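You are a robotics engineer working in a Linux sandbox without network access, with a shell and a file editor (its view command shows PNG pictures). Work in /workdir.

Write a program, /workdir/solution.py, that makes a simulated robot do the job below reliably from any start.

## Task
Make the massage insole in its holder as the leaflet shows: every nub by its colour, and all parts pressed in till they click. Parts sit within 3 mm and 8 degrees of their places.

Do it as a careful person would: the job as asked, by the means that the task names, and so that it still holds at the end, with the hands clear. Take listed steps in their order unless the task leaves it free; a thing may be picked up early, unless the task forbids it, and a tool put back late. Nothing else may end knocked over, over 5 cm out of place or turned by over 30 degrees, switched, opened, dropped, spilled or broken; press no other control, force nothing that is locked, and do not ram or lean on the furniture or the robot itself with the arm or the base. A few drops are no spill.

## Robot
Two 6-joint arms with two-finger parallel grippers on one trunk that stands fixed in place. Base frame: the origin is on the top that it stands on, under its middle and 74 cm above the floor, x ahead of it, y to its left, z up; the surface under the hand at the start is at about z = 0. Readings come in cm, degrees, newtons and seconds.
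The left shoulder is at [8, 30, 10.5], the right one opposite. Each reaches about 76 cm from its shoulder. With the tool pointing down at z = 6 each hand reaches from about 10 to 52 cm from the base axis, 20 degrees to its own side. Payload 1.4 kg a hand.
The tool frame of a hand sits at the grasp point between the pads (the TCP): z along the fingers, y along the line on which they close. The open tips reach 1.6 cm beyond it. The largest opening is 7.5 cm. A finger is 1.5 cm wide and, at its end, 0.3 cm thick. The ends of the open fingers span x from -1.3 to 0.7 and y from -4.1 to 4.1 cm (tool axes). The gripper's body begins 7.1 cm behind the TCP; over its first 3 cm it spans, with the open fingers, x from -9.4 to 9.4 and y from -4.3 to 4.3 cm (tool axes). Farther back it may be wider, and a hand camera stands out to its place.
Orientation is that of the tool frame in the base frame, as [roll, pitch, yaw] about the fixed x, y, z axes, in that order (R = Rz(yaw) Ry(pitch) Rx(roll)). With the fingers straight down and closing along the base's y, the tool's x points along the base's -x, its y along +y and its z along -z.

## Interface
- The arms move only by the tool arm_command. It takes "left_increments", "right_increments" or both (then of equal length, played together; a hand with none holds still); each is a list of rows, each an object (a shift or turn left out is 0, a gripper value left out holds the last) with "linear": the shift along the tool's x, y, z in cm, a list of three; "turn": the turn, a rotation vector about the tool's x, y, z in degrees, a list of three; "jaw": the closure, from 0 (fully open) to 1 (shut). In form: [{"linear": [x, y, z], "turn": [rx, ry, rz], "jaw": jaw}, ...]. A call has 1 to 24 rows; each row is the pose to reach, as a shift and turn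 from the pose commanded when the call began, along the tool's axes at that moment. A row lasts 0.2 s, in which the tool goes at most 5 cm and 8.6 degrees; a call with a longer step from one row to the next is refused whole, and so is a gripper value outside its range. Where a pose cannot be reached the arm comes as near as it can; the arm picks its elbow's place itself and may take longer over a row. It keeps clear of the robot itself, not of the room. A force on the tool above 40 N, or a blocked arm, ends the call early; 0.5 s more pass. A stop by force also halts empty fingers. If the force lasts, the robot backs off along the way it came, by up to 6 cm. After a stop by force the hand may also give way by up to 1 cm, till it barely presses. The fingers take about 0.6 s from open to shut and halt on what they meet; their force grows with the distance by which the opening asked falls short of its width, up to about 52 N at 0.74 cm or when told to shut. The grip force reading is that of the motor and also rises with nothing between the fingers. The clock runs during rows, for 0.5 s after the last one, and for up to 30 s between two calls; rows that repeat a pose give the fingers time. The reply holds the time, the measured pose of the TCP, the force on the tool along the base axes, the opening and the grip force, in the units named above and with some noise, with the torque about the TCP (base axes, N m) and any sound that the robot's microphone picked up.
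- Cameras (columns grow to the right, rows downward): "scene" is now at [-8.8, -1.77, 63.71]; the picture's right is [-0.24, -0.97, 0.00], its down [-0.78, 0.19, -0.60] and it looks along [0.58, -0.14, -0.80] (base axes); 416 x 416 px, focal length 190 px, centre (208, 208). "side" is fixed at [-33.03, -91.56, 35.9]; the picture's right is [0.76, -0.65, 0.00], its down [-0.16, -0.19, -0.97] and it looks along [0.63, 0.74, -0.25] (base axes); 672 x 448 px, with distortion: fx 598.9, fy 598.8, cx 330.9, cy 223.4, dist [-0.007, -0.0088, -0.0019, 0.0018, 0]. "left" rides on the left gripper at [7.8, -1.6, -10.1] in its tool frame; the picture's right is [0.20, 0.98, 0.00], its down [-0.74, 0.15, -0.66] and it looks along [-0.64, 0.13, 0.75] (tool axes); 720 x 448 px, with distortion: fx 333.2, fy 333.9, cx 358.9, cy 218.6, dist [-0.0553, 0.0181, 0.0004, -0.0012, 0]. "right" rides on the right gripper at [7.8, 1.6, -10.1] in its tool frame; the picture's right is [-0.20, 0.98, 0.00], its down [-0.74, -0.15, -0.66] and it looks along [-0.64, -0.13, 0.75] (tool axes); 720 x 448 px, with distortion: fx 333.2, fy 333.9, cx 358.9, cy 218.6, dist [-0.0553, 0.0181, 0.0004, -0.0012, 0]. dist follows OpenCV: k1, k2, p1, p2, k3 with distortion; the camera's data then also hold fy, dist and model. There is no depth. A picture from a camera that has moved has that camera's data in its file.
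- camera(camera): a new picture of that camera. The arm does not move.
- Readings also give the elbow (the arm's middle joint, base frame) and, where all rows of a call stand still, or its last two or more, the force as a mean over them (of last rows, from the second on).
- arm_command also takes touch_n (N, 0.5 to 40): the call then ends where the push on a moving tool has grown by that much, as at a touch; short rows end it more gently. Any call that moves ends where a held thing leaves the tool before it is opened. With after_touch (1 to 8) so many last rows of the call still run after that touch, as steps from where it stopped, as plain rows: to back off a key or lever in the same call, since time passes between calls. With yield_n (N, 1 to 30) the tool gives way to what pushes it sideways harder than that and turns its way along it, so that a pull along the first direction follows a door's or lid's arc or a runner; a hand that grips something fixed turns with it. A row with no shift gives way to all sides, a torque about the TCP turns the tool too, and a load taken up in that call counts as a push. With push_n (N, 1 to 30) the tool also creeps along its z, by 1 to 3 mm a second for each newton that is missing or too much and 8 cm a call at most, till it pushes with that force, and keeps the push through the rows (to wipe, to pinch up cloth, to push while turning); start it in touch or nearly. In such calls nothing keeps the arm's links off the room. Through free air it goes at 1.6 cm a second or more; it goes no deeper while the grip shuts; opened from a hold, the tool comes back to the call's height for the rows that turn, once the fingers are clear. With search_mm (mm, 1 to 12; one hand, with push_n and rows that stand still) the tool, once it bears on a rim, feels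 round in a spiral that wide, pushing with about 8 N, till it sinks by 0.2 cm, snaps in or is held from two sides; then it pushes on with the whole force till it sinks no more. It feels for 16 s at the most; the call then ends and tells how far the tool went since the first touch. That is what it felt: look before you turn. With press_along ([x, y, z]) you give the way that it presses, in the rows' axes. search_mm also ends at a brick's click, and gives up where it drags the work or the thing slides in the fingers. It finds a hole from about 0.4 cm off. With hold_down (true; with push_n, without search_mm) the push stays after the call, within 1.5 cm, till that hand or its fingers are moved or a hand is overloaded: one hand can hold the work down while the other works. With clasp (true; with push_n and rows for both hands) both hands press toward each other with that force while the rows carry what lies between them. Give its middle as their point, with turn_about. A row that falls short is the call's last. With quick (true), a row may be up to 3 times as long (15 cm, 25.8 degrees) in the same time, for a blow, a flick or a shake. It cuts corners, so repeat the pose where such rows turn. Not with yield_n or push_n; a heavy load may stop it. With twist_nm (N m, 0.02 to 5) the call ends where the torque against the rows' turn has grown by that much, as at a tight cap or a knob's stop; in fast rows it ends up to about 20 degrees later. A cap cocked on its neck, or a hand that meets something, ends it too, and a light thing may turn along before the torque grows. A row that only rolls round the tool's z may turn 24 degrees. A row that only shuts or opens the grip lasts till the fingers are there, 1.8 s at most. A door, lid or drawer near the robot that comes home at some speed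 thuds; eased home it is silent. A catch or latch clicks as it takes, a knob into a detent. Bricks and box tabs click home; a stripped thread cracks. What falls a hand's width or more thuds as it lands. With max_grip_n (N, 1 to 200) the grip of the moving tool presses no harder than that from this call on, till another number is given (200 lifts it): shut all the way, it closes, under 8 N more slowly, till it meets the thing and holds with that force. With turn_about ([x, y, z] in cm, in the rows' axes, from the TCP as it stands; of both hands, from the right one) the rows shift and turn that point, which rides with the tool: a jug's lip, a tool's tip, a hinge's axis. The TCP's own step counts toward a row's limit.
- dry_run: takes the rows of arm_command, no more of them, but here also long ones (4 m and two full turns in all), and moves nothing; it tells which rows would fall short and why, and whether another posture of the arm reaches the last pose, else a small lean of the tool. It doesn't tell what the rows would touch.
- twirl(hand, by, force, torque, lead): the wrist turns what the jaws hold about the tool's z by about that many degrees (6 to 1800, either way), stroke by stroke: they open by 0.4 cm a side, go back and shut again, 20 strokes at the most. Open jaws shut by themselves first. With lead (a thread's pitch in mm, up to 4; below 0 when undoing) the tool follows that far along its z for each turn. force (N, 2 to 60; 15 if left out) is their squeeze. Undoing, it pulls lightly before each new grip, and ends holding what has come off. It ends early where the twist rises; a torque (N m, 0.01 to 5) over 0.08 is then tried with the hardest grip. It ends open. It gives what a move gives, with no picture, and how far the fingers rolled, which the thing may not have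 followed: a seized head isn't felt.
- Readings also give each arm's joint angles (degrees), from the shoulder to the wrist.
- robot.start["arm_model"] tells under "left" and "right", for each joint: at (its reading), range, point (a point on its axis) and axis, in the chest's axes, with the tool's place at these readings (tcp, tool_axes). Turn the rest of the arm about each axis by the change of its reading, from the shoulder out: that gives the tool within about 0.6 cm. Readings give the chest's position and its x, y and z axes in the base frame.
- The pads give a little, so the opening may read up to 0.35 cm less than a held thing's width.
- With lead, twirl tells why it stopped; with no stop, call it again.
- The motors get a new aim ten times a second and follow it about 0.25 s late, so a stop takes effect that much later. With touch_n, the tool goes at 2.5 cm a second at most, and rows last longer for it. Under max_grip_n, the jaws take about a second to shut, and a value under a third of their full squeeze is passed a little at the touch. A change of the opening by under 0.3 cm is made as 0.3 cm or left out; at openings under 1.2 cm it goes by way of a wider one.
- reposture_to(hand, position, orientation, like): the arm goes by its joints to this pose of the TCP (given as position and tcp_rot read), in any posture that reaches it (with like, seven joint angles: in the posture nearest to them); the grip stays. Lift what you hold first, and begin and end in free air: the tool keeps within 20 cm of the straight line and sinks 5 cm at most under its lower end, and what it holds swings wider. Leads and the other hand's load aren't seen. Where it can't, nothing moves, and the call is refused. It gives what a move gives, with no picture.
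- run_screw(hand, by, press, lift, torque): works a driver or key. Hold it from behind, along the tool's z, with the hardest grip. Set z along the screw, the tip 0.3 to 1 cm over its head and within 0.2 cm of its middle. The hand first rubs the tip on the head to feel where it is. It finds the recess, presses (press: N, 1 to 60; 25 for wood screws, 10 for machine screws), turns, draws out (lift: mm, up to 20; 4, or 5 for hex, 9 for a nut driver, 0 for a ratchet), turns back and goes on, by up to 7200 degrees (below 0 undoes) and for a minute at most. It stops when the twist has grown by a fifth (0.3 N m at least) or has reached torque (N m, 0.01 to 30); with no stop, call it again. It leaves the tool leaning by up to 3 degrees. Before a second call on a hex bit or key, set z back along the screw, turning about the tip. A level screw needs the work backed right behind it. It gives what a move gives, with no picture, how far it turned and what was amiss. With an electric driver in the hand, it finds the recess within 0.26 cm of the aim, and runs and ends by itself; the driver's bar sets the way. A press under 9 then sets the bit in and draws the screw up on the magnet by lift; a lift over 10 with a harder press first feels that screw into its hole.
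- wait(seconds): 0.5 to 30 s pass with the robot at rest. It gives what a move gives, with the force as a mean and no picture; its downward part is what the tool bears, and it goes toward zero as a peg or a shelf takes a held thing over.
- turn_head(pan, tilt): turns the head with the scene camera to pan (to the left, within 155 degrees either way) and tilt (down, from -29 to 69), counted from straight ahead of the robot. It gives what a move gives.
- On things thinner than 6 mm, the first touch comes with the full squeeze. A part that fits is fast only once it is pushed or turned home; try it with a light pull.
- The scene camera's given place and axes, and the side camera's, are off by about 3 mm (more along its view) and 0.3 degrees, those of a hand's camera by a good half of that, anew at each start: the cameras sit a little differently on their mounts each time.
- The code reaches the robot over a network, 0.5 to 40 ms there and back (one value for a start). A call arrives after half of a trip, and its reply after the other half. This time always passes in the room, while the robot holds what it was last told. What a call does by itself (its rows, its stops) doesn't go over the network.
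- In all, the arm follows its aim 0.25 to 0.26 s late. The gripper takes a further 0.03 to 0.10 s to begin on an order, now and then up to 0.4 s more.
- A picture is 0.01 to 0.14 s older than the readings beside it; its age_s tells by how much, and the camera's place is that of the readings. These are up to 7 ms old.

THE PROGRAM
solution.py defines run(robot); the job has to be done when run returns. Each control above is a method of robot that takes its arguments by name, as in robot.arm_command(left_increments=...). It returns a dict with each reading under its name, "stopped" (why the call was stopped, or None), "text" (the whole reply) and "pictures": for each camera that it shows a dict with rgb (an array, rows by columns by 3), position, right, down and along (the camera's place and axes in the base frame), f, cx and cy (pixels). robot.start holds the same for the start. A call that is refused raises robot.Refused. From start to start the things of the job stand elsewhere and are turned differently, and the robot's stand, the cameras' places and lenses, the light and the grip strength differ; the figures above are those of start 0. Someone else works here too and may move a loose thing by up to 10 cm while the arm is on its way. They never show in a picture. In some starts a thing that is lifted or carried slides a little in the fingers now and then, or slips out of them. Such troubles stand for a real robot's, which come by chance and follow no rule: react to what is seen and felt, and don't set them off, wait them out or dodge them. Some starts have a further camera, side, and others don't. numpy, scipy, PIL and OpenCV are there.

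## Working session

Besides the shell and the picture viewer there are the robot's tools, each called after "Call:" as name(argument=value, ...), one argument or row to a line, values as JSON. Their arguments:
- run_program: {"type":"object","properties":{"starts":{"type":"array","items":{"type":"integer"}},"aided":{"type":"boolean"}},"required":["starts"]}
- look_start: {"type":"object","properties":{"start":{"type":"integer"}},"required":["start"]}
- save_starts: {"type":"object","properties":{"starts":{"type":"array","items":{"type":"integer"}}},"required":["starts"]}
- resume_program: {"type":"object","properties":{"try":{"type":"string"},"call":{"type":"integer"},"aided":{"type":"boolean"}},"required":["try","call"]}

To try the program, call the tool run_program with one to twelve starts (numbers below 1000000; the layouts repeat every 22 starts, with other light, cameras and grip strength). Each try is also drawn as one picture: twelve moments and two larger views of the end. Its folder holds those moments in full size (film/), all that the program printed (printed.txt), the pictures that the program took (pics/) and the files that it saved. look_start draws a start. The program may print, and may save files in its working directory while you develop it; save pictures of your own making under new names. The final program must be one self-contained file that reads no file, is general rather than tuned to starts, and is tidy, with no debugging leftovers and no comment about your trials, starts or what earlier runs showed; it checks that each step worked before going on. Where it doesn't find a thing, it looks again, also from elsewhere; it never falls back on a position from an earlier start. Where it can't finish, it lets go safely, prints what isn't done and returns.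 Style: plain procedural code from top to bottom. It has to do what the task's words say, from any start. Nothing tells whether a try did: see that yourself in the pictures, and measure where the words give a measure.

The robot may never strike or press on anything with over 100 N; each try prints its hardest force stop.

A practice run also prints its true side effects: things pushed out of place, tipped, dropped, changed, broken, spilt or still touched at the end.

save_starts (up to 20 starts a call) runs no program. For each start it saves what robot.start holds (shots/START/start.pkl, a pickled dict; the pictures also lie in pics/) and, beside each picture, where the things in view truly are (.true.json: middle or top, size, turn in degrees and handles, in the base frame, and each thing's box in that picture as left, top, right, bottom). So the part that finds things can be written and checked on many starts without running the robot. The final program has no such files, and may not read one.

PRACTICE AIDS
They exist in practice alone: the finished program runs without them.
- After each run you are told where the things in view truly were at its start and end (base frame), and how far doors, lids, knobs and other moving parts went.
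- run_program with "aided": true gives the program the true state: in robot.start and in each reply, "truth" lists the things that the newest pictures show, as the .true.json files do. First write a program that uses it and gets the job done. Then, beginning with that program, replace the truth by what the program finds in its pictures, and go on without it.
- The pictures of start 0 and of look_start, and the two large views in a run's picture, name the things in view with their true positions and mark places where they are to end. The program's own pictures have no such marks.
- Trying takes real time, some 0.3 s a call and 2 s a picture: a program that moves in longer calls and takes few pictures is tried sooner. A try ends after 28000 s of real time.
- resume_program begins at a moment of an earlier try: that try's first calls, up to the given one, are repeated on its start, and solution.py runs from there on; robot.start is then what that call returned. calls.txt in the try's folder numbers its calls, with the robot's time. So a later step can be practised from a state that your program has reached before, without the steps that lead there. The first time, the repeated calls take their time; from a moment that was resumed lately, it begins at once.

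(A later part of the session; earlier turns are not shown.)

View /workdir/tmp/a.png

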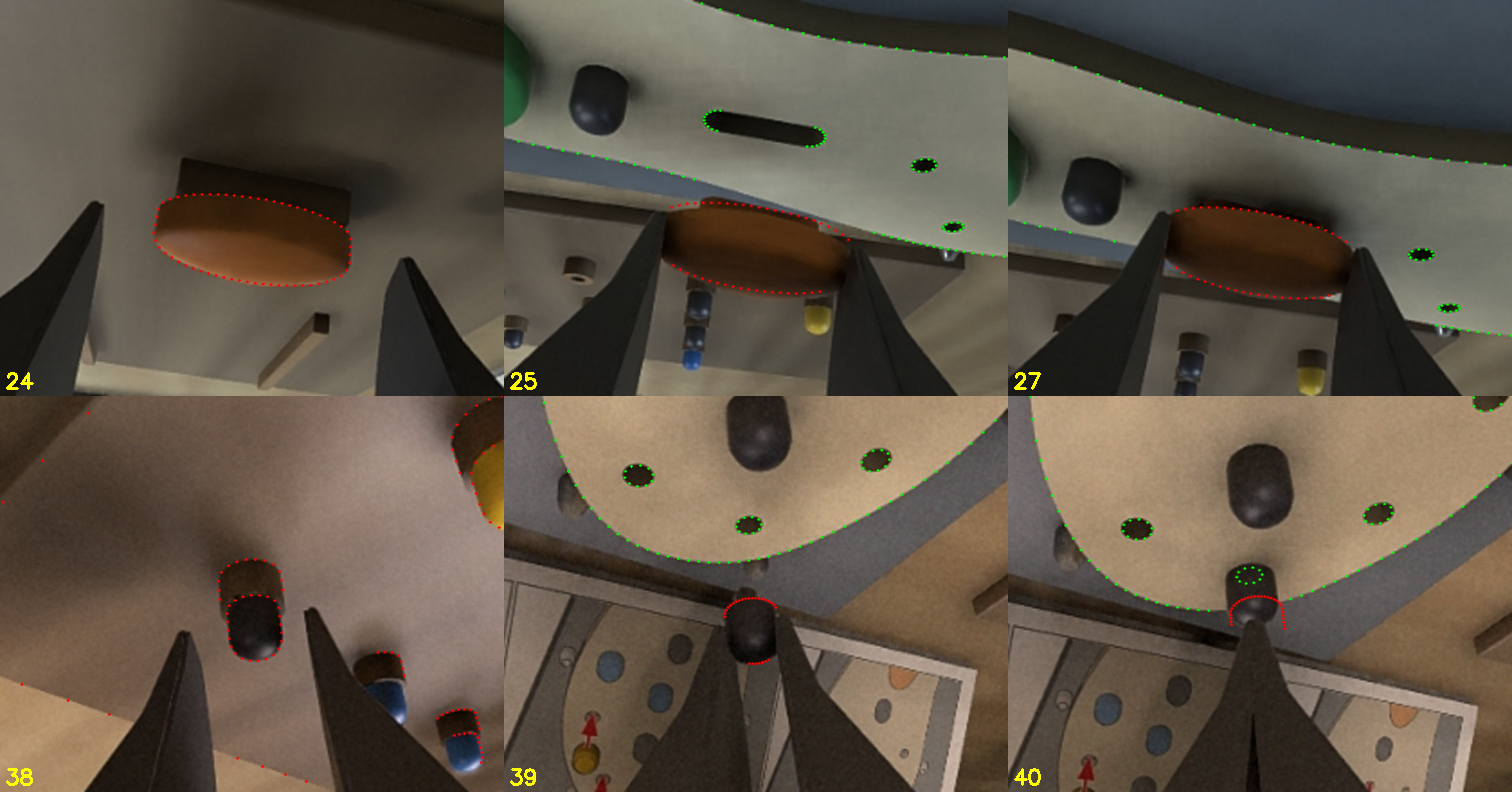

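```bash
cd /workdir/dev; ls; wc -l p*.py; cat build.sh tail.py; cat p0_head.py p1_geom.py
```

```text
a3.py
a4.py
a5.py
aik.py
build.sh
c1.py
cam.py
core.py
ed.py
ex1.py
ex2.py
ex3.py
ex4.py
ex5.py
ex6.py
ex7.py
f1.py
f2.py
f3.py
f4.py
fit0.py
fits.pkl
footba.pkl
footmean.npy
footmodel.npz
h1.py
k2.py
k3.py
k4.py
kin.py
l1.py
l2.py
lf.py
lib0.py
m1.py
m2.py
m3.py
m4.py
m5.py
m6.py
model2.pkl
models.pkl
mont.py
n1.py
n2.py
o1.py
obs.pkl
old
p0_head.py
p1_geom.py
p2_vision.py
p3_arm.py
p4_things.py
p5_steps.py
plot.py
q1.py
q2.py
q3.py
q4.py
q5.py
r1.py
r2.py
s1.py
seated.pkl
show.py
sum.py
t1.py
tail.py
   64 p0_head.py
   82 p1_geom.py
  269 p2_vision.py
  249 p3_arm.py
   83 p4_things.py
  268 p5_steps.py
   12 plot.py
 1027 total
#!/bin/bash
# build.sh [extra files...]: the parts, then the extra files
cd /workdir/dev; cat p[0-9]_*.py "$@" > ../solution.py; python3 -m py_compile ../solution.py && wc -l ../solution.py


# ================================================================ development logging
import pickle as _pickle, time as _time
np.set_printoptions(linewidth=200, precision=2, suppress=True)
_log = open('log.txt', 'w', buffering=1)
_count = [0]
def say(*a):
    print(*a, file=_log)
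_send, _fit, _look, _learn = send, fit, look, learn
_calls = [0]
def send(arm, aims, jaw=None, **options):
    r = _send(arm, aims, jaw, **options)
    t = r['text']
    extra = [l for l in t.split('\n') if not l.startswith(('left_', 'right_', 'chest', 'head', 'time', 'truth', 'left joints allow', 'right joints allow'))]
    say('  send t=%.1f' % r['time'], arm.name, len(aims), jaw if jaw is None else round(jaw, 2), options or '', 'at', hand(arm)[:3, 3], 'slack', arm.aim - arm.joints, 'F', r[arm.name + '_contact_force'], 'gap', arm.gap, r[arm.name + '_finger_force'], r['stopped'] or '', ' | '.join(extra)[:400])
    return r
def look(arm):
    v = _look(arm)
    _count[0] += 1
    v.index = _count[0]
    _pickle.dump(dict(rgb=v.rgb.astype(np.uint8), camera=v.camera, clear=np.packbits(v.clear), focal=v.focal, centre=v.centre, dist=v.dist, hand=hand(arm), gap=arm.gap, name=arm.name, joints=arm.joints, offsets=arm.offsets), open('v%03d.pkl' % v.index, 'wb'))
    say('LOOK', v.index, arm.name)
    return v
def fit(view, shape, guess, spread, kind, *a, **k):
    r = _fit(view, shape, guess, spread, kind, *a, **k)
    say('  fit', getattr(view, 'index', '-'), kind, 'n', r.count, 'share %.2f' % r.share, 'at', r.pose[:3, 3], 'yaw %.1f slant %.1f' % (yaw_of(r.pose), slant_of(r.pose)), 'moved', difference(r.pose, guess), 'sd', np.sqrt(np.diag(r.covariance)))
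    if hasattr(view, 'index'):
        c = np.vstack(shape(apply(np.linalg.inv(r.pose), view.camera[:3, 3])))
        px = project(view, apply(r.pose, c[:, :3]))
        _pickle.dump(px[in_sight(view, px)], open('v%03d.fits' % view.index, 'ab'))
    return r
def learn(arm, found, z):
    p = _learn(arm, found, z)
    say('  learn', arm.name, arm.offsets, 'left over z %.2f slant %.2f' % (p[2, 3] - z, slant_of(p)))
    return p
_run = run
def run(robot):
    try:
        _run(robot)
    except Exception:
        import traceback; say(traceback.format_exc()); print(traceback.format_exc()[-200:])
"""Assemble the massage insole in its holder, in the order of the leaflet.

Lengths are in cm and angles in degrees. A pose is a 4 x 4 matrix in the base frame.
"""
from contextlib import suppress
from copy import copy
from types import SimpleNamespace

import cv2
import numpy as np
from scipy.interpolate import CubicSpline
from scipy.ndimage import gaussian_filter1d
from scipy.spatial.transform import Rotation

# The footbed, in its own frame: x toward the toes, z = 0 on its upper face.
OUTLINE = [(12.65, 0.53), (12.15, 2.09), (10.99, 3.26), (9.25, 4.07), (7.41, 4.56), (5.45, 4.59), (3.25, 4.21),
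           (0.98, 3.74), (-1.05, 3.46), (-2.94, 3.47), (-5.05, 3.8), (-7.33, 4.2), (-9.6, 4.18), (-11.53, 3.23),
           (-12.64, 1.35), (-12.13, -0.54), (-10.6, -1.8), (-8.5, -2.31), (-6.11, -2.5), (-4.02, -2.82),
           (-2.01, -3.32), (0.49, -3.99), (2.61, -4.43), (4.2, -4.61), (5.96, -4.59), (8.37, -4.08),
           (10.7, -2.87), (12.28, -1.23)]
HEEL_HOLE, ARCH_SLOT = (-9.88, 1.02), (-2.46, 0.13)
NUB_HOLES = [(-6.38, 0.78), (1.84, -0.19), (7.86, 0.11), (10.68, 1.77), (4.85, -0.16), (7.57, 3.11), (4.14, -3.11),
             (4.36, 2.81), (7.35, -2.92), (10.46, -1.25)]
FOOTBED_THICKNESS = 0.8
HOLDER_RIM = [(-14.2, -5.6, 0), (13.95, -5.6, 0), (13.95, 7.2, 0), (-14.2, 7.2, 0)]
WAIST, WAIST_YAW = (-4.6, 0.5), -10.4

# The nub board, and profiles of (radius, height) with 0 where a part rests.
SOCKETS = [(x, y) for y in (6, 0, -6) for x in (-6, 0, 6)] + [(12, 6)]
BOARD_RIM = [(-11.4, -13.77, -0.8), (17.22, -13.77, -0.8), (17.22, 10.87, -0.8), (-11.4, 10.87, -0.8)]
SOCKET = [(0.75, -0.9), (0.75, 0.0)]
NUB = [(0.607, 0.0), (0.607, 0.6), (0.59, 0.83), (0.54, 0.97), (0.45, 1.08), (0.32, 1.15), (0.14, 1.2)]
HEEL = [(1.99, 0.0), (1.99, 0.45), (1.97, 0.64), (1.92, 0.75), (1.84, 0.82), (1.72, 0.87), (1.56, 0.9)]
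ARCH = [(1.27, 0.0), (1.27, 0.66), (1.21, 0.83), (1.07, 0.97), (0.84, 1.07), (0.53, 1.15), (0.0, 1.21)]
ARCH_STRETCH, STEM = 1.82, 0.7

# Colours as log(red / blue), log(green / blue), and the mix of red, green and blue in which each shade stands out.
COLOURS = {'black': (0.0, 0.0), 'blue': (-1.0, -0.45), 'yellow': (1.3, 1.1)}
SHADES = {'bright': (0.33, 0.33, 0.33), 'black': (-0.33, -0.33, -0.33), 'blue': (-0.7, 0.0, 0.7),
          'yellow': (0.3, 0.5, -0.8), 'orange': (0.9, -0.9, 0.0), 'green': (-0.9, 0.9, 0.0)}

# Heights above the table.
HOLDER_TOP, RAIL_TOP, SOCKET_TOP, BOARD_TOP = 2.0, 1.7, 1.8, 1.0

# How far ahead the work may lie.
TABLE_DEPTH = 54

# The arms.
SIDES = {'left': 1, 'right': -1}
UPPER_ARM, FOREARM, WRIST, ELBOW_STRAIGHT = 26.4, 25.22, 7.48, 13.76
TCP_FROM_WRIST = np.array([4.4, 0.0, 16.5])
JOINT_LOW = np.array([-140, -85, 15, -87, 5, -115])
JOINT_HIGH = np.array([140, 115, 170, 87, 175, 115])

LAG = np.array([0.28, 0.45, 0.62, 0.48, 0.45, 0.38])
STIFFNESS = np.array([1.4, 1.4, 1.4, 0.175, 0.175, 0.175])

# The left hand's camera (its right, down and along as columns) and the open fingers' outline, in the tool frame.
CAMERA_PLACE = (7.77, -1.62, -10.1)
CAMERA_AXES = [[0.203, -0.7383, -0.6432], [0.9792, 0.1531, 0.1333], [0.0, -0.6569, 0.754]]
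FINGER = [(0.31, 6.41, -4.55), (0.78, 4.42, -1.4), (0.73, 3.96, 1.39), (0.53, 3.76, 1.55), (-0.55, 3.7, 1.38),
          (-4.42, 3.83, -3.44)]
FINGER_ROOT = [(1.4, 6.0, -6.8), (1.6, 3.75, -6.0), (-4.6, 3.75, -6.0)]
FINGER_CORNER = (0.62, 0.0, 1.58)

# ---------------------------------------------------------------- poses and kinematics

def pose(place=(0, 0, 0), turn=(0, 0, 0)):
    result = np.eye(4)
    result[:3, :3] = cv2.Rodrigues(np.radians(np.asarray(turn, float)))[0]
    result[:3, 3] = place
    return result


def flat(x, y, z, yaw):
    return pose((x, y, z), (0, 0, yaw))


def apply(frame, points):
    return np.asarray(points, float) @ frame[:3, :3].T + frame[:3, 3]


def nudged(frame, change):
    """The frame shifted by change[:3] and turned about its own origin by change[3:], in base axes."""
    result = pose(frame[:3, 3] + change[:3], change[3:])
    result[:3, :3] = result[:3, :3] @ frame[:3, :3]
    return result


def raised(frame, height):
    return pose((0, 0, height)) @ frame


def difference(goal, start):
    """The change that nudges start onto goal."""
    turn = Rotation.from_matrix(goal[:3, :3] @ start[:3, :3].T).as_rotvec(degrees=True)
    return np.r_[goal[:3, 3] - start[:3, 3], turn]


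def yaw_of(frame):
    return np.degrees(np.arctan2(frame[1, 0], frame[0, 0]))


def slant_of(frame):
    return np.degrees(np.arccos(np.clip(frame[2, 2], -1, 1)))


def levelled(frame):
    return flat(*frame[:3, 3], yaw_of(frame))


def hand_pose(point, yaw, tilt, tool_point=(0, 0, 0)):
    """Fingers down, then tilted forward; the given point of the tool lies at point."""
    return flat(*point, yaw) @ pose(turn=(0, 180 - tilt, 0)) @ pose(-np.asarray(tool_point, float))


def forward(side, joints):
    links = [((6, 30 * side, 10.5), (0, 0, -side), 0), ((2, 0, 0), (0, 1, 0), 0),
             ((0, 0, UPPER_ARM), (0, 1, 0), -ELBOW_STRAIGHT), ((0, 0, FOREARM), (0, 1, 0), ELBOW_STRAIGHT),
             ((0, 0, WRIST), (-side, 0, 0), -90), ((0, 0, 0), (0, 0, -side), 0)]
    frame = np.eye(4)
    for (place, axis, zero), angle in zip(links, joints):
        frame = frame @ pose(place, np.multiply(axis, angle + zero))
    return frame @ pose(TCP_FROM_WRIST)


def inverse(side, tool):
    """Joint angles for a tool pose, elbow up. Out of reach, the elbow comes out straight."""
    wrist = apply(tool, -TCP_FROM_WRIST) - (6, 30 * side, 10.5)
    swing = np.arctan2(wrist[1], wrist[0])
    outward, sideways = np.array([np.cos(swing), np.sin(swing), 0]), np.array([-np.sin(swing), np.cos(swing), 0])
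    tool_x, tool_z = tool[:3, 0], tool[:3, 2]
    pitch = np.arctan2(tool_z @ outward, -tool_z[2])
    out, up = wrist @ outward - 2 - WRIST * np.sin(pitch), wrist[2] + WRIST * np.cos(pitch)
    bend = np.arccos(np.clip((out ** 2 + up ** 2 - UPPER_ARM ** 2 - FOREARM ** 2) / (2 * UPPER_ARM * FOREARM), -1, 1))
    lean = np.arctan2(out, up) - np.arctan2(FOREARM * np.sin(bend), UPPER_ARM + FOREARM * np.cos(bend))
    ahead = outward * np.cos(pitch) + (0, 0, np.sin(pitch))
    roll = np.arctan2(np.cross(ahead, tool_x) @ tool_z, -ahead @ tool_x)
    angles = [-side * swing, lean, bend, np.pi - pitch - lean - bend, side * np.arcsin(tool_z @ sideways), side * roll]
    return np.degrees(angles) + (0, 0, ELBOW_STRAIGHT, -ELBOW_STRAIGHT, 90, 0)


def jacobian(side, joints, point=(0, 0, 0)):
    """How a point of the tool shifts and turns for each degree of each joint."""
    frames = [forward(side, joints + 0.01 * unit) @ pose(point) for unit in np.vstack([np.zeros(6), np.eye(6)])]
    return np.array([difference(frame, frames[0]) / 0.01 for frame in frames[1:]]).T
```

```bash
cd /workdir/dev; cat p2_vision.py
```

```text
# ---------------------------------------------------------------- pictures

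def make_view(picture, camera=None):
    """A picture with its lens and the pose of its camera (by default the pose given with it)."""
    if camera is None:
        camera = pose(picture['position'])
        axes = np.array([picture['right'], picture['down'], picture['along']]).T
        camera[:3, :3] = Rotation.from_matrix(axes).as_matrix()
    rgb = np.asarray(picture['rgb'], np.float32)
    return SimpleNamespace(rgb=rgb, grey=rgb.mean(2), soft=cv2.GaussianBlur(np.log(rgb + 10), (0, 0), 1.0),
                           camera=camera, clear=np.ones(rgb.shape[:2], np.uint8),
                           focal=np.array([picture['f'], picture.get('fy', picture['f'])]),
                           centre=np.array([picture['cx'], picture['cy']]),
                           dist=np.array(picture.get('dist', np.zeros(5)), float))


def project(view, points):
    local = (points - view.camera[:3, 3]) @ view.camera[:3, :3]
    depth = np.maximum(local[..., 2], 0.5 * np.hypot(local[..., 0], local[..., 1]) + 1e-6)
    x, y = local[..., 0] / depth, local[..., 1] / depth
    k1, k2, p1, p2, k3 = view.dist
    r2 = x * x + y * y
    gain = 1 + r2 * (k1 + r2 * (k2 + r2 * k3))
    bent = [x * gain + 2 * p1 * x * y + p2 * (r2 + 2 * x * x), y * gain + p1 * (r2 + 2 * y * y) + 2 * p2 * x * y]
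    return np.stack(bent, -1) * view.focal + view.centre


def on_level(view, pixel, z):
    """Where the ray through a pixel meets the level z."""
    normalised = np.reshape((np.asarray(pixel, float) - view.centre) / view.focal, (1, 1, 2))
    ray = view.camera[:3, :3] @ np.r_[cv2.undistortPoints(normalised, np.eye(3), view.dist).ravel(), 1]
    return view.camera[:3, 3] + ray * (z - view.camera[2, 3]) / min(ray[2], -0.01)


def sample(image, pixels):
    return cv2.remap(image, pixels.astype(np.float32), None, cv2.INTER_LINEAR, borderMode=cv2.BORDER_REPLICATE)


def in_sight(view, pixels, margin=3):
    height, width = view.clear.shape
    inside = np.all((pixels >= margin) & (pixels < (width - margin, height - margin)), axis=-1)
    columns, rows = np.moveaxis(np.clip(pixels, 0, (width - 1, height - 1)).astype(int), -1, 0)
    return inside & (view.clear[rows, columns] > 0)


def from_above(view, image, centre, radius, z, density):
    """The image laid out on the level z round centre (columns along x, rows along y), and where it is valid."""
    steps = np.arange(-int(radius * density), int(radius * density) + 1) / density
    x, y = np.meshgrid(centre[0] + steps, centre[1] + steps)
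    pixels = project(view, np.dstack([x, y, np.full_like(x, z)]))
    return sample(image, pixels), in_sight(view, pixels) & (x < TABLE_DEPTH)


# ---------------------------------------------------------------- shapes
# A contour is an array of rows (point, direction along it), with the thing on its left as seen by the camera.

def footbed_outline(count):
    spline = CubicSpline(np.arange(len(OUTLINE) + 1), OUTLINE + OUTLINE[:1], bc_type='periodic')
    steps = np.arange(count) * len(OUTLINE) / count
    along = spline(steps, 1)
    return np.c_[spline(steps), 0 * steps, along / np.linalg.norm(along, axis=1, keepdims=True), 0 * steps]


def straight_edges(corners, counts):
    rows = []
    for first, last, count in zip(np.array(corners), np.array(corners[1:]), counts):
        along = (last - first) / np.linalg.norm(last - first)
        rows += [np.r_[first + (last - first) * (k + 0.5) / count, along] for k in range(count)]
    return np.array(rows)


def hole_rim(centre, radius, count, half_length=0.0):
    angles = (np.arange(count) + 0.5) * 2 * np.pi / count
    x = centre[0] + radius * np.cos(angles) + half_length * np.sign(np.cos(angles))
    return np.c_[x, centre[1] + radius * np.sin(angles), 0 * x, np.sin(angles), -np.cos(angles), 0 * x]


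def footbed_contour(filled=()):
    rims = {HEEL_HOLE: hole_rim(HEEL_HOLE, 0.62, 16), ARCH_SLOT: hole_rim(ARCH_SLOT, 0.42, 20, 1.1)}
    rims.update({hole: hole_rim(hole, 0.31, 10) for hole in NUB_HOLES})
    return [footbed_outline(168)] + [rim for hole, rim in rims.items() if hole not in filled]


def turned(profile, stretch=1.0):
    """Points on a body turned from a profile of (radius, height) and stretched along x."""
    radius, height = np.transpose(profile)
    angle = np.linspace(0, 2 * np.pi, 36, endpoint=False)[:, None]
    return np.stack([stretch * radius * np.cos(angle), radius * np.sin(angle), height + 0 * angle], -1).reshape(-1, 3)


def silhouette(body, eye, count):
    """The contour of a convex body as seen from eye, which is given in the body's frame."""
    ahead = (body.mean(0) - eye) / np.linalg.norm(body.mean(0) - eye)
    right = np.cross(ahead, np.eye(3)[np.argmin(np.abs(ahead))])
    seen = (body - eye) @ np.c_[right, np.cross(ahead, right)] / ((body - eye) @ ahead)[:, None]
    hull = cv2.convexHull(np.float32(seen * 1000), clockwise=True, returnPoints=False).ravel()
    hull = np.r_[hull, hull[0]]
    lengths = np.r_[0, np.cumsum(np.linalg.norm(np.diff(seen[hull], axis=0), axis=1))]

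    def around(shares):
        return np.array([np.interp(shares % 1 * lengths[-1], lengths, column) for column in body[hull].T]).T

    shares = np.arange(count) / count
    along = around(shares + 0.01) - around(shares - 0.01)
    along -= np.outer(along @ ahead, ahead)
    return np.c_[around(shares), along / np.linalg.norm(along, axis=1, keepdims=True)]


def board_contour(eye, occupied):
    """The board's rim, the sockets' feet and the nubs in them. The board's frame lies on the sockets' tops."""
    contours = [straight_edges([BOARD_RIM[k - 1], BOARD_RIM[k]], [18]) for k in range(4)]
    for socket in SOCKETS:
        shift = np.r_[socket, 0, 0, 0, 0]
        foot = silhouette(turned(SOCKET), eye - shift[:3], 24)
        top = silhouette(turned(NUB), eye - shift[:3], 24) if socket in occupied else hole_rim((0, 0), 0.33, 10)
        contours.append(np.vstack([foot[foot[:, 2] < -0.2], top]) + shift)
    return contours


# ---------------------------------------------------------------- finding and fitting

def edge_strength(rise, kind):
    """How much a rise in red, green and blue, going outward, looks like the edge of a thing of some shade."""
    return np.sqrt(np.mean(rise ** 2, -1)) if kind == 'any' else -rise @ SHADES[kind]


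def find_edges(view, points, ahead, kind, reach):
    """Across a contour, look for the edge within reach pixels: its offset and contrast at each point."""
    pixels = project(view, points)
    along = project(view, ahead) - pixels
    along /= np.linalg.norm(along, axis=1, keepdims=True) + 1e-9
    across = along[:, ::-1] * (-1, 1)
    steps = np.arange(-reach - 4, reach + 4.1, 0.5)
    lines = pixels[:, None] + across[:, None] * steps[:, None]
    profiles = sum(sample(view.rgb, lines + k * along[:, None]) for k in (-1, 0, 1)) / 3
    profiles /= profiles.mean(2).max(1)[:, None, None] + 10
    if kind == 'line':
        response = -12 * gaussian_filter1d(profiles.mean(2), 3, order=2, axis=1)
    else:
        response = edge_strength(4 * gaussian_filter1d(profiles, 2, order=1, axis=1), kind)
    before, here, after = response[:, :-2], response[:, 1:-1], response[:, 2:]
    peaks = (here >= before) & (here > after) & (np.abs(steps[1:-1]) <= reach)
    best = np.arange(len(pixels)), np.argmax(peaks * here * np.exp(-0.5 * (steps[1:-1] / reach) ** 2), axis=1)
    between = 0.25 * (before - after)[best] / np.minimum((before - 2 * here + after)[best], -1e-6)
    return pixels, across, steps[1:-1][best[1]] + between.clip(-0.5, 0.5), (here * peaks)[best]


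def slide(view, pixels, across, kind, reach):
    """Shift a contour as a whole, by up to reach pixels, to where it lies best on edges. Gives shift and score."""
    shifts = np.stack(np.meshgrid(*[np.arange(-reach, reach + 1)] * 2), -1).reshape(-1, 1, 2)
    rise = sample(view.soft, pixels + shifts + 1.5 * across) - sample(view.soft, pixels + shifts - 1.5 * across)
    scores = np.tanh(edge_strength(rise, kind) / 0.25).mean(1)
    best = np.argmax(scores * (1 - 0.15 * np.sum(shifts[:, 0] ** 2, 1) / reach ** 2))
    return shifts[best, 0], scores[best]


def fit(view, shape, guess, spread, kind, reaches=(12, 8, 5, 3, 2, 2), slides=0):
    """Lay a shape onto the picture's edges, starting from a guessed pose that is good to spread (shifts, turns).

    shape(eye) gives a list of contours. In the first rounds (slides) each of them is matched as a whole.
    The result has the pose, its covariance, and the number and share of the visible points that lie on an edge.
    """
    change, stiffness = np.zeros(6), np.diag(1 / np.square(spread))
    result = SimpleNamespace(pose=guess, covariance=np.linalg.inv(stiffness), count=0, share=0.0)
    for turn, reach in enumerate(reaches):
        frame = nudged(guess, change)
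        contours = shape(apply(np.linalg.inv(frame), view.camera[:3, 3]))
        rows = np.vstack([np.c_[contour, np.full(len(contour), index)] for index, contour in enumerate(contours)])
        rows = rows[in_sight(view, project(view, apply(frame, rows[:, :3])))]
        if len(rows) < 6:
            return result
        points, ahead = rows[:, :3], rows[:, :3] + 0.05 * rows[:, 3:6]
        pixels, across, offsets, contrast = find_edges(view, apply(frame, points), apply(frame, ahead), kind, reach)
        for index in np.unique(rows[:, 6]) if turn < slides else []:
            part = rows[:, 6] == index
            shift, score = slide(view, pixels[part], across[part], kind, reach)
            offsets[part], contrast[part] = across[part] @ shift, score * 0.15 * part.sum() / len(contours[int(index)])
        moved = [project(view, apply(nudged(guess, change + 0.01 * unit), points)) for unit in np.eye(6)]
        slopes = np.sum((np.array(moved) - pixels) * across, axis=2).T / 0.01
        trust = np.clip((contrast - 0.02) / 0.08, 0, 1) / (0.25 * reach) ** 2
        step = np.zeros(6)
        for _ in range(6):
            weights = trust / (1 + ((offsets - slopes @ step) / (0.3 * reach + 0.1)) ** 2) ** 2
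            information = (slopes.T * weights) @ slopes + stiffness
            step = np.linalg.solve(information, (slopes.T * weights) @ offsets - stiffness @ change)
        change += step
    matched = (np.abs(offsets - slopes @ step) < 1.0) & (contrast > 0.03)
    return SimpleNamespace(pose=nudged(guess, change), covariance=np.linalg.inv(information),
                           count=int(matched.sum()), share=matched.mean())


def best_placement(maps, marks, centre, radius, z, yaws, density):
    """Slide and turn a set of marks over score maps. marks(yaw) gives rows (x, y, index of the map)."""
    size, span = maps[0].shape[0], 2 * int(radius * density) + 1
    corner, best = (size - span) // 2, (-np.inf, None)
    for yaw in yaws:
        rows = marks(yaw)
        total = np.zeros((span, span), np.float32)
        for x, y, index in rows:
            row, column = corner + int(round(y * density)), corner + int(round(x * density))
            total += maps[int(index)][row:row + span, column:column + span]
        _, score, _, place = cv2.minMaxLoc(total)
        if score / len(rows) > best[0]:
            best = score / len(rows), flat(*(centre[:2] + (np.array(place) - span // 2) / density), z, yaw)
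    return best


def find_outline(view, kind, centre, radius, z, yaws):
    """Search for the footbed's outline: a bright shape, or the holder's white line. Gives a score and a pose."""
    density = 3 if radius > 15 else 5
    image, valid = from_above(view, np.log(view.grey + 10), centre, radius + 14, z, 2 * density)
    image = cv2.GaussianBlur(image, (0, 0), 1.2)
    valid = cv2.erode(valid.astype(np.uint8), np.ones((9, 9)))

    def shifted(angle, distance):
        shift = np.float32([[1, 0, -np.cos(angle) * distance], [0, 1, -np.sin(angle) * distance]])
        return cv2.warpAffine(image, shift, image.shape[::-1], borderMode=cv2.BORDER_REPLICATE)

    maps = []
    for angle in np.arange(16) * np.pi / 8:
        outside, inside = shifted(angle, 4), shifted(angle, -4)
        score = (inside - outside) / 0.4 if kind == 'bright' else (image - np.maximum(inside, outside)) / 0.12
        score = cv2.dilate(np.clip(score, 0, 1) * valid, np.ones((3, 3)))
        maps.append(cv2.GaussianBlur(np.where(valid, score, 0.25).astype(np.float32), (0, 0), 1.0)[::2, ::2].copy())
    outline = footbed_outline(56)

    def marks(yaw):
        outward = np.degrees(np.arctan2(outline[:, 4], outline[:, 3])) - 90 + yaw
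        return np.c_[apply(flat(0, 0, 0, yaw), outline[:, :3])[:, :2], np.round(outward / 22.5) % 16]

    return best_placement(maps, marks, centre, radius, z, yaws, density)


def find_board(view, centre, radius, z, yaws):
    """Search for the grid of nubs and sockets, as spots that stand out. Gives a score and a pose."""
    density = 4
    image, valid = from_above(view, np.log(view.rgb + 10), centre, radius + 15, z + 0.4, density)
    ground = cv2.medianBlur(np.uint8(image * 45), 15) / np.float32(45)
    spots = np.linalg.norm(cv2.GaussianBlur(image - ground, (0, 0), 1.2), axis=2)
    around = cv2.dilate(spots, np.uint8(np.abs(np.hypot(*np.mgrid[-11:12, -11:12]) - 10) < 1))
    score = cv2.GaussianBlur(cv2.dilate(np.clip((spots - around) / 0.3, 0, 1), np.ones((3, 3))), (0, 0), 1.0)
    score = np.where(valid, score, 0.25).astype(np.float32)
    sockets = np.c_[SOCKETS, np.zeros(len(SOCKETS))]
    return best_placement([score], lambda yaw: apply(flat(0, 0, 0, yaw), sockets), centre, radius, z, yaws, density)


def chroma(image):
    """Colours free of brightness, from a picture of logarithms."""
    return image[..., :2] - image[..., 2:]


def colour_of(view, frame):
    """The colour of the nub that stands at a pose, or None if it is hidden."""
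    spots = project(view, apply(frame, turned([(0.15, 0.7), (0.3, 0.7)])))
    seen = np.median(chroma(sample(view.soft, spots[None]))[0], axis=0)
    if in_sight(view, spots).all():
        return min(COLOURS, key=lambda colour: np.linalg.norm(seen - COLOURS[colour]))


def find_pad(view, colour, half_size, centre, radius, z, yaws):
    """Search for a patch of a pad's colour and size. Gives a score and a pose."""
    density = 5
    image, valid = from_above(view, view.soft, centre, radius + 5, z + 0.6, density)
    tint = np.where(valid, image @ SHADES[colour], np.nan)
    score = np.nan_to_num(np.clip((tint - np.nanmedian(np.r_[tint.ravel(), 0])) / 0.3, 0, 1)).astype(np.float32)
    rings = np.vstack([turned([(size, 0)])[::2] * (*half_size, 0) + (0, 0, size > 1) for size in (0.4, 0.8, 1.4)])
    return best_placement([1.5 * score, -2 * score], lambda yaw: apply(flat(0, 0, 0, yaw), rings), centre, radius, z,
                          yaws if half_size[0] > half_size[1] + 0.1 else [np.mean(yaws)], density)
```

```bash
cd /workdir/dev; cat p3_arm.py
```

```text
# ---------------------------------------------------------------- the arms
# The joints trail their command by LAG, and truly stand off their readings by offsets that are learnt from pictures.

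class Trouble(Exception):
    """A step can't be done."""


def read(arm, reply):
    tool = pose(reply[arm.name + '_position'])
    tool[:3, :3] = Rotation.from_euler('xyz', reply[arm.name + '_tcp_rot'], degrees=True).as_matrix()
    arm.joints, arm.gap, arm.reply = inverse(arm.side, tool), reply[arm.name + '_finger_gap'], reply
    arm.clicked |= any(line.startswith('heard') and ('snap' in line or 'click' in line)
                       for line in reply['text'].splitlines())


def make_arm(robot, name):
    side = SIDES[name]
    mount = pose(np.multiply(CAMERA_PLACE, (1, side, 1)))
    mount[:3, :3] = Rotation.from_matrix(np.multiply(CAMERA_AXES, [[side, 1, 1], [1, side, side], [side, 1, 1]])).as_matrix()
    arm = SimpleNamespace(robot=robot, name=name, side=side, mount=mount, offsets=np.zeros(6), synced=False,
                          clicked=False, loaded=False, covariance=np.diag(np.square([0.2, 1.5, 1.5, 2.5, 2.0, 3.0])))
    read(arm, robot.start)
    arm.aim, arm.home = arm.joints, raised(hand(arm), 2)
    return arm


def hand(arm):
    """The true pose of the tool, as far as it is known."""
    return forward(arm.side, arm.joints + arm.offsets)


def margin(arm, frame):
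    """How far from its end the most strained joint stays at a pose."""
    joints = inverse(arm.side, frame) - arm.offsets
    return min(np.min(joints - JOINT_LOW), np.min(JOINT_HIGH - joints))


def bearing(arm, point):
    return np.degrees(np.arctan2(point[1] - 30 * arm.side, point[0] - 6))


def within_reach(arm, frame):
    """The pose, with the fingers leant away from the arm's base as far as it takes to reach it."""
    angle = np.radians(bearing(arm, frame[:3, 3]))
    leant = [nudged(frame, lean * np.array([0, 0, 0, np.sin(angle), -np.cos(angle), 0])) for lean in range(0, 40, 2)]
    return max(leant, key=lambda option: min(margin(arm, option), 2))


def viewpoint(arm, target, distance, yaw=None):
    """A pose from which the hand's camera sees the target above the fingertips."""
    yaw = bearing(arm, target) if yaw is None else yaw
    options = [hand_pose(target, yaw, tilt, apply(arm.mount, (0, -0.3 * distance, 0.95 * distance)))
               for tilt in range(-10, 41, 5)]
    return max(options, key=lambda option: min(margin(arm, option), 3))


def lag(joints):
    return LAG + (0, np.clip((joints[1] - 30) / 100, 0, 0.4), 0, 0, 0, 0)


def send(arm, aims, jaw=None, **options):
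    """Command the sets of joint angles in turn, with rows between them where they lie far apart."""
    steps = []
    for first, last in zip([arm.aim] + aims, aims):
        change = difference(forward(arm.side, last), forward(arm.side, first))
        count = int(max(np.linalg.norm(change[:3]) / 4.6, np.linalg.norm(change[3:]) / 8)) + 1
        steps += list(np.linspace(first, last, count + 1)[1:])
    for first in range(0, len(steps), 24):
        back, rows = np.linalg.inv(forward(arm.side, arm.aim)), []
        for arm.aim in steps[first:first + 24]:
            step = difference(back @ forward(arm.side, arm.aim), np.eye(4))
            rows.append({'linear': step[:3].tolist(), 'turn': step[3:].tolist()} | ({} if jaw is None else {'jaw': jaw}))
        reply = arm.robot.arm_command(**{arm.name + '_increments': rows}, **options)
        read(arm, reply)
        if reply['stopped'] or 'out of reach' in reply['text']:
            arm.aim, arm.synced = arm.joints, False
            break
    return reply


def path(arm, start, goal, pace):
    """Poses from start to goal that swing round the arm's base, at most pace apart."""
    base = pose((6, 30 * arm.side, 0))
    first, last = (complex(*(frame - base)[:2, 3]) for frame in (start, goal))
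    swing = np.degrees(np.angle(last / first))

    def swung(share):
        return base @ flat(0, 0, 0, swing * share) @ np.linalg.inv(base)

    change = difference(swung(-1) @ goal, start)
    length = np.hypot(np.linalg.norm(change[:3]), np.radians(swing) * max(abs(first), abs(last)))
    turn = np.linalg.norm(change[3:] + (0, 0, swing))
    count = int(max(length / pace, turn / 5.5)) + 1
    shares = np.arange(1, count + 1) / count
    if count > 2:
        shares = np.r_[shares[:-1], 1 - 0.35 / count, 1]
    return [swung(share) @ nudged(start, change * share) for share in shares]


def drive(arm, goal, jaw=None, pace=3.2, **options):
    """Go to a pose, each joint's command leading it by its lag."""
    joints, slack, aims = arm.joints, arm.aim - arm.joints, []
    for frame in path(arm, hand(arm), goal, pace):
        if margin(arm, frame) < 0:
            frame = within_reach(arm, frame)
        wanted = inverse(arm.side, frame) - arm.offsets
        slack = np.clip(slack + 6 * (wanted - joints), -lag(wanted), lag(wanted))
        joints = wanted
        aims.append(wanted + slack)
    return send(arm, aims, jaw, **options)


def synchronise(arm):
    """A stop leaves the commanded pose unknown. In free air, command a known one."""
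    if not arm.synced:
        aim = forward(arm.side, arm.aim)
        orientation = Rotation.from_matrix(aim[:3, :3]).as_euler('xyz', degrees=True)
        with suppress(arm.robot.Refused):
            read(arm, arm.robot.reposture_to(hand=arm.name, position=aim[:3, 3].tolist(),
                                             orientation=orientation.tolist(),
                                             like=arm.reply[arm.name + '_joint angles']))
            arm.synced = True


def travel(arm, goal, jaw=None, height=8.0):
    """Rise, cross over the work, and come down to a pose in free air. Tells whether nothing stopped the arm."""
    here = hand(arm)
    far = np.linalg.norm(difference(goal, here)[:2]) > 1.5 or not arm.synced
    stops = [raised(frame, height - frame[2, 3]) for frame in (here, goal) if far and frame[2, 3] < height - 1]
    for stop in stops + [goal]:
        if drive(arm, stop, jaw if stop is goal else None)['stopped']:
            return False
        if hand(arm)[2, 3] > height - 1.5:
            synchronise(arm)
    return True


def lower(arm, goal, point, tolerance):
    """Come down to a pose, anew till a point of the tool lies within tolerance of its place, along the tool's axes."""
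    bias = np.zeros(3)
    for _ in range(4):
        drive(arm, pose(bias) @ goal, pace=0.8)
        miss = apply(goal, point) - apply(hand(arm), point)
        if np.all(np.abs(apply(np.linalg.inv(levelled(goal)), goal[:3, 3] + miss)) < tolerance):
            return True
        bias += 0.6 * miss
        drive(arm, raised(goal, 1.5))
    return False


def wrist_step(arm, tip, target):
    """The turns of the shoulder and the wrist's joints that take a frame on the tool to a place and heading."""
    slopes = jacobian(arm.side, arm.joints + arm.offsets, tip[:3, 3])[np.ix_([0, 1, 2, 5], [1, 3, 4, 5])]
    return np.linalg.solve(slopes, difference(target, hand(arm) @ tip)[[0, 1, 2, 5]])


def poise(arm, tip, target, height):
    """Hold a frame on the tool so that the shoulder alone would lower it by height onto the target.

    The wrist sticks and slips, so it always comes in from the same side, anew till it is there.
    """
    rise = jacobian(arm.side, arm.joints + arm.offsets, tip[:3, 3])[2, 1]
    lift = wrist_step(arm, tip, target)[0] + height / rise
    upper = arm.joints[:3] + (0, lift + np.clip(3 * lift, -1.2, 0.4), 0)
    aims = [np.r_[(arm.aim[:3] + upper) / 2, arm.joints[3:]], np.r_[upper, arm.joints[3:]]]
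    for attempt in range(4):
        wrist = arm.joints[3:] + wrist_step(arm, tip, target)[1:] + 0.85 * LAG[3:]
        send(arm, aims + [np.r_[upper, wrist - run_up] for run_up in (1.2, 1.8, 1.8, 1.2, 0.6, 0.0)])
        short = wrist_step(arm, tip, target)
        say('poise short', short, 'height %.2f' % (-short[0] * rise))  #DBG
        if np.hypot(*short[1:3]) < 0.16 + 0.04 * attempt or not arm.synced:
            return
        aims = []


def leaning(arm, point, force):
    """How far the joints' commands must lead them to push a point of the tool straight down."""
    return -force * np.degrees(jacobian(arm.side, arm.joints + arm.offsets, point)[2]) / 100 / STIFFNESS


def probe(arm, point, depth):
    """Lower a point of the tool by the shoulder alone, then push on lightly."""
    start = np.r_[arm.joints[0], arm.aim[1], arm.joints[2:]]
    landed = start.copy()
    landed[1] = arm.joints[1] + 0.75 - depth / jacobian(arm.side, arm.joints + arm.offsets, point)[2, 1]
    push = leaning(arm, point, 5)
    send(arm, list(np.linspace(start, landed, 4)) + [landed + share * push for share in (0.3, 0.65, 1)])


def press(arm, point, force):
    """Push a point of the tool straight down, and ease off again. Tells whether a click was heard."""
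    pushing = arm.joints + leaning(arm, point, force)
    send(arm, list(np.linspace(arm.aim, pushing, 7)[1:]) + [pushing] * 2)
    send(arm, list(np.linspace(arm.aim, arm.joints, 4)[1:]))
    return arm.clicked


def jaw_for(gap):
    return float(np.clip(1 - gap / 7.5, 0, 1))


def set_jaw(arm, gap, **options):
    return send(arm, [arm.aim], jaw_for(gap), **options)


def calibrate_camera(arm):
    """Find how the camera sits on the hand from the outline of the wide open fingers."""
    view = make_view(arm.robot.camera(camera=arm.name)['pictures'][arm.name], arm.mount)
    contours = [straight_edges(np.multiply(FINGER, (1, side, 1))[::side], [12, 12, 3, 4, 20][::side])
                for side in (1, -1)]
    found = fit(view, lambda eye: contours, np.eye(4), [0.2] * 6, 'black')
    if found.share > 0.65:
        arm.mount = np.linalg.inv(found.pose) @ arm.mount
    return found.share > 0.65


def hide(view, points, margin=4):
    """Mark the part of the picture that a convex thing covers."""
    hull = cv2.convexHull(project(view, points).astype(np.int32))
    cv2.fillConvexPoly(view.clear, hull, 0)
    cv2.polylines(view.clear, [hull], True, 0, 2 * margin)


def look(arm):
    view = make_view(arm.robot.camera(camera=arm.name)['pictures'][arm.name], hand(arm) @ arm.mount)
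    finger = np.array(FINGER + FINGER_ROOT) - (0, (7.5 - arm.gap) / 2, 0)
    for side in (1, -1):
        hide(view, apply(hand(arm), finger * (1, side, 1)))
    view.clear[335:, 80:640] = 0
    return view


def learn(arm, found, z):
    """Learn the joint offsets from a thing that lies level at height z. Gives its pose as then seen."""
    local = np.linalg.inv(hand(arm)) @ found.pose

    def misfit(offsets):
        frame = forward(arm.side, arm.joints + offsets) @ local
        return np.r_[frame[2, 3] - z, np.degrees([-frame[1, 2], frame[0, 2]])]

    slopes = np.array([misfit(arm.offsets + 0.01 * unit) - misfit(arm.offsets) for unit in np.eye(6)]).T / 0.01
    arm.covariance = arm.covariance + np.eye(6) * 0.05 ** 2
    noise = 0.12 ** 2 * slopes @ slopes.T + 4 * found.covariance[2:5, 2:5] + np.diag([0.03, 0.1, 0.1]) ** 2
    gain = arm.covariance @ slopes.T @ np.linalg.inv(slopes @ arm.covariance @ slopes.T + noise)
    arm.offsets = arm.offsets - gain @ misfit(arm.offsets)
    arm.covariance = arm.covariance - gain @ slopes @ arm.covariance
    return hand(arm) @ local
```

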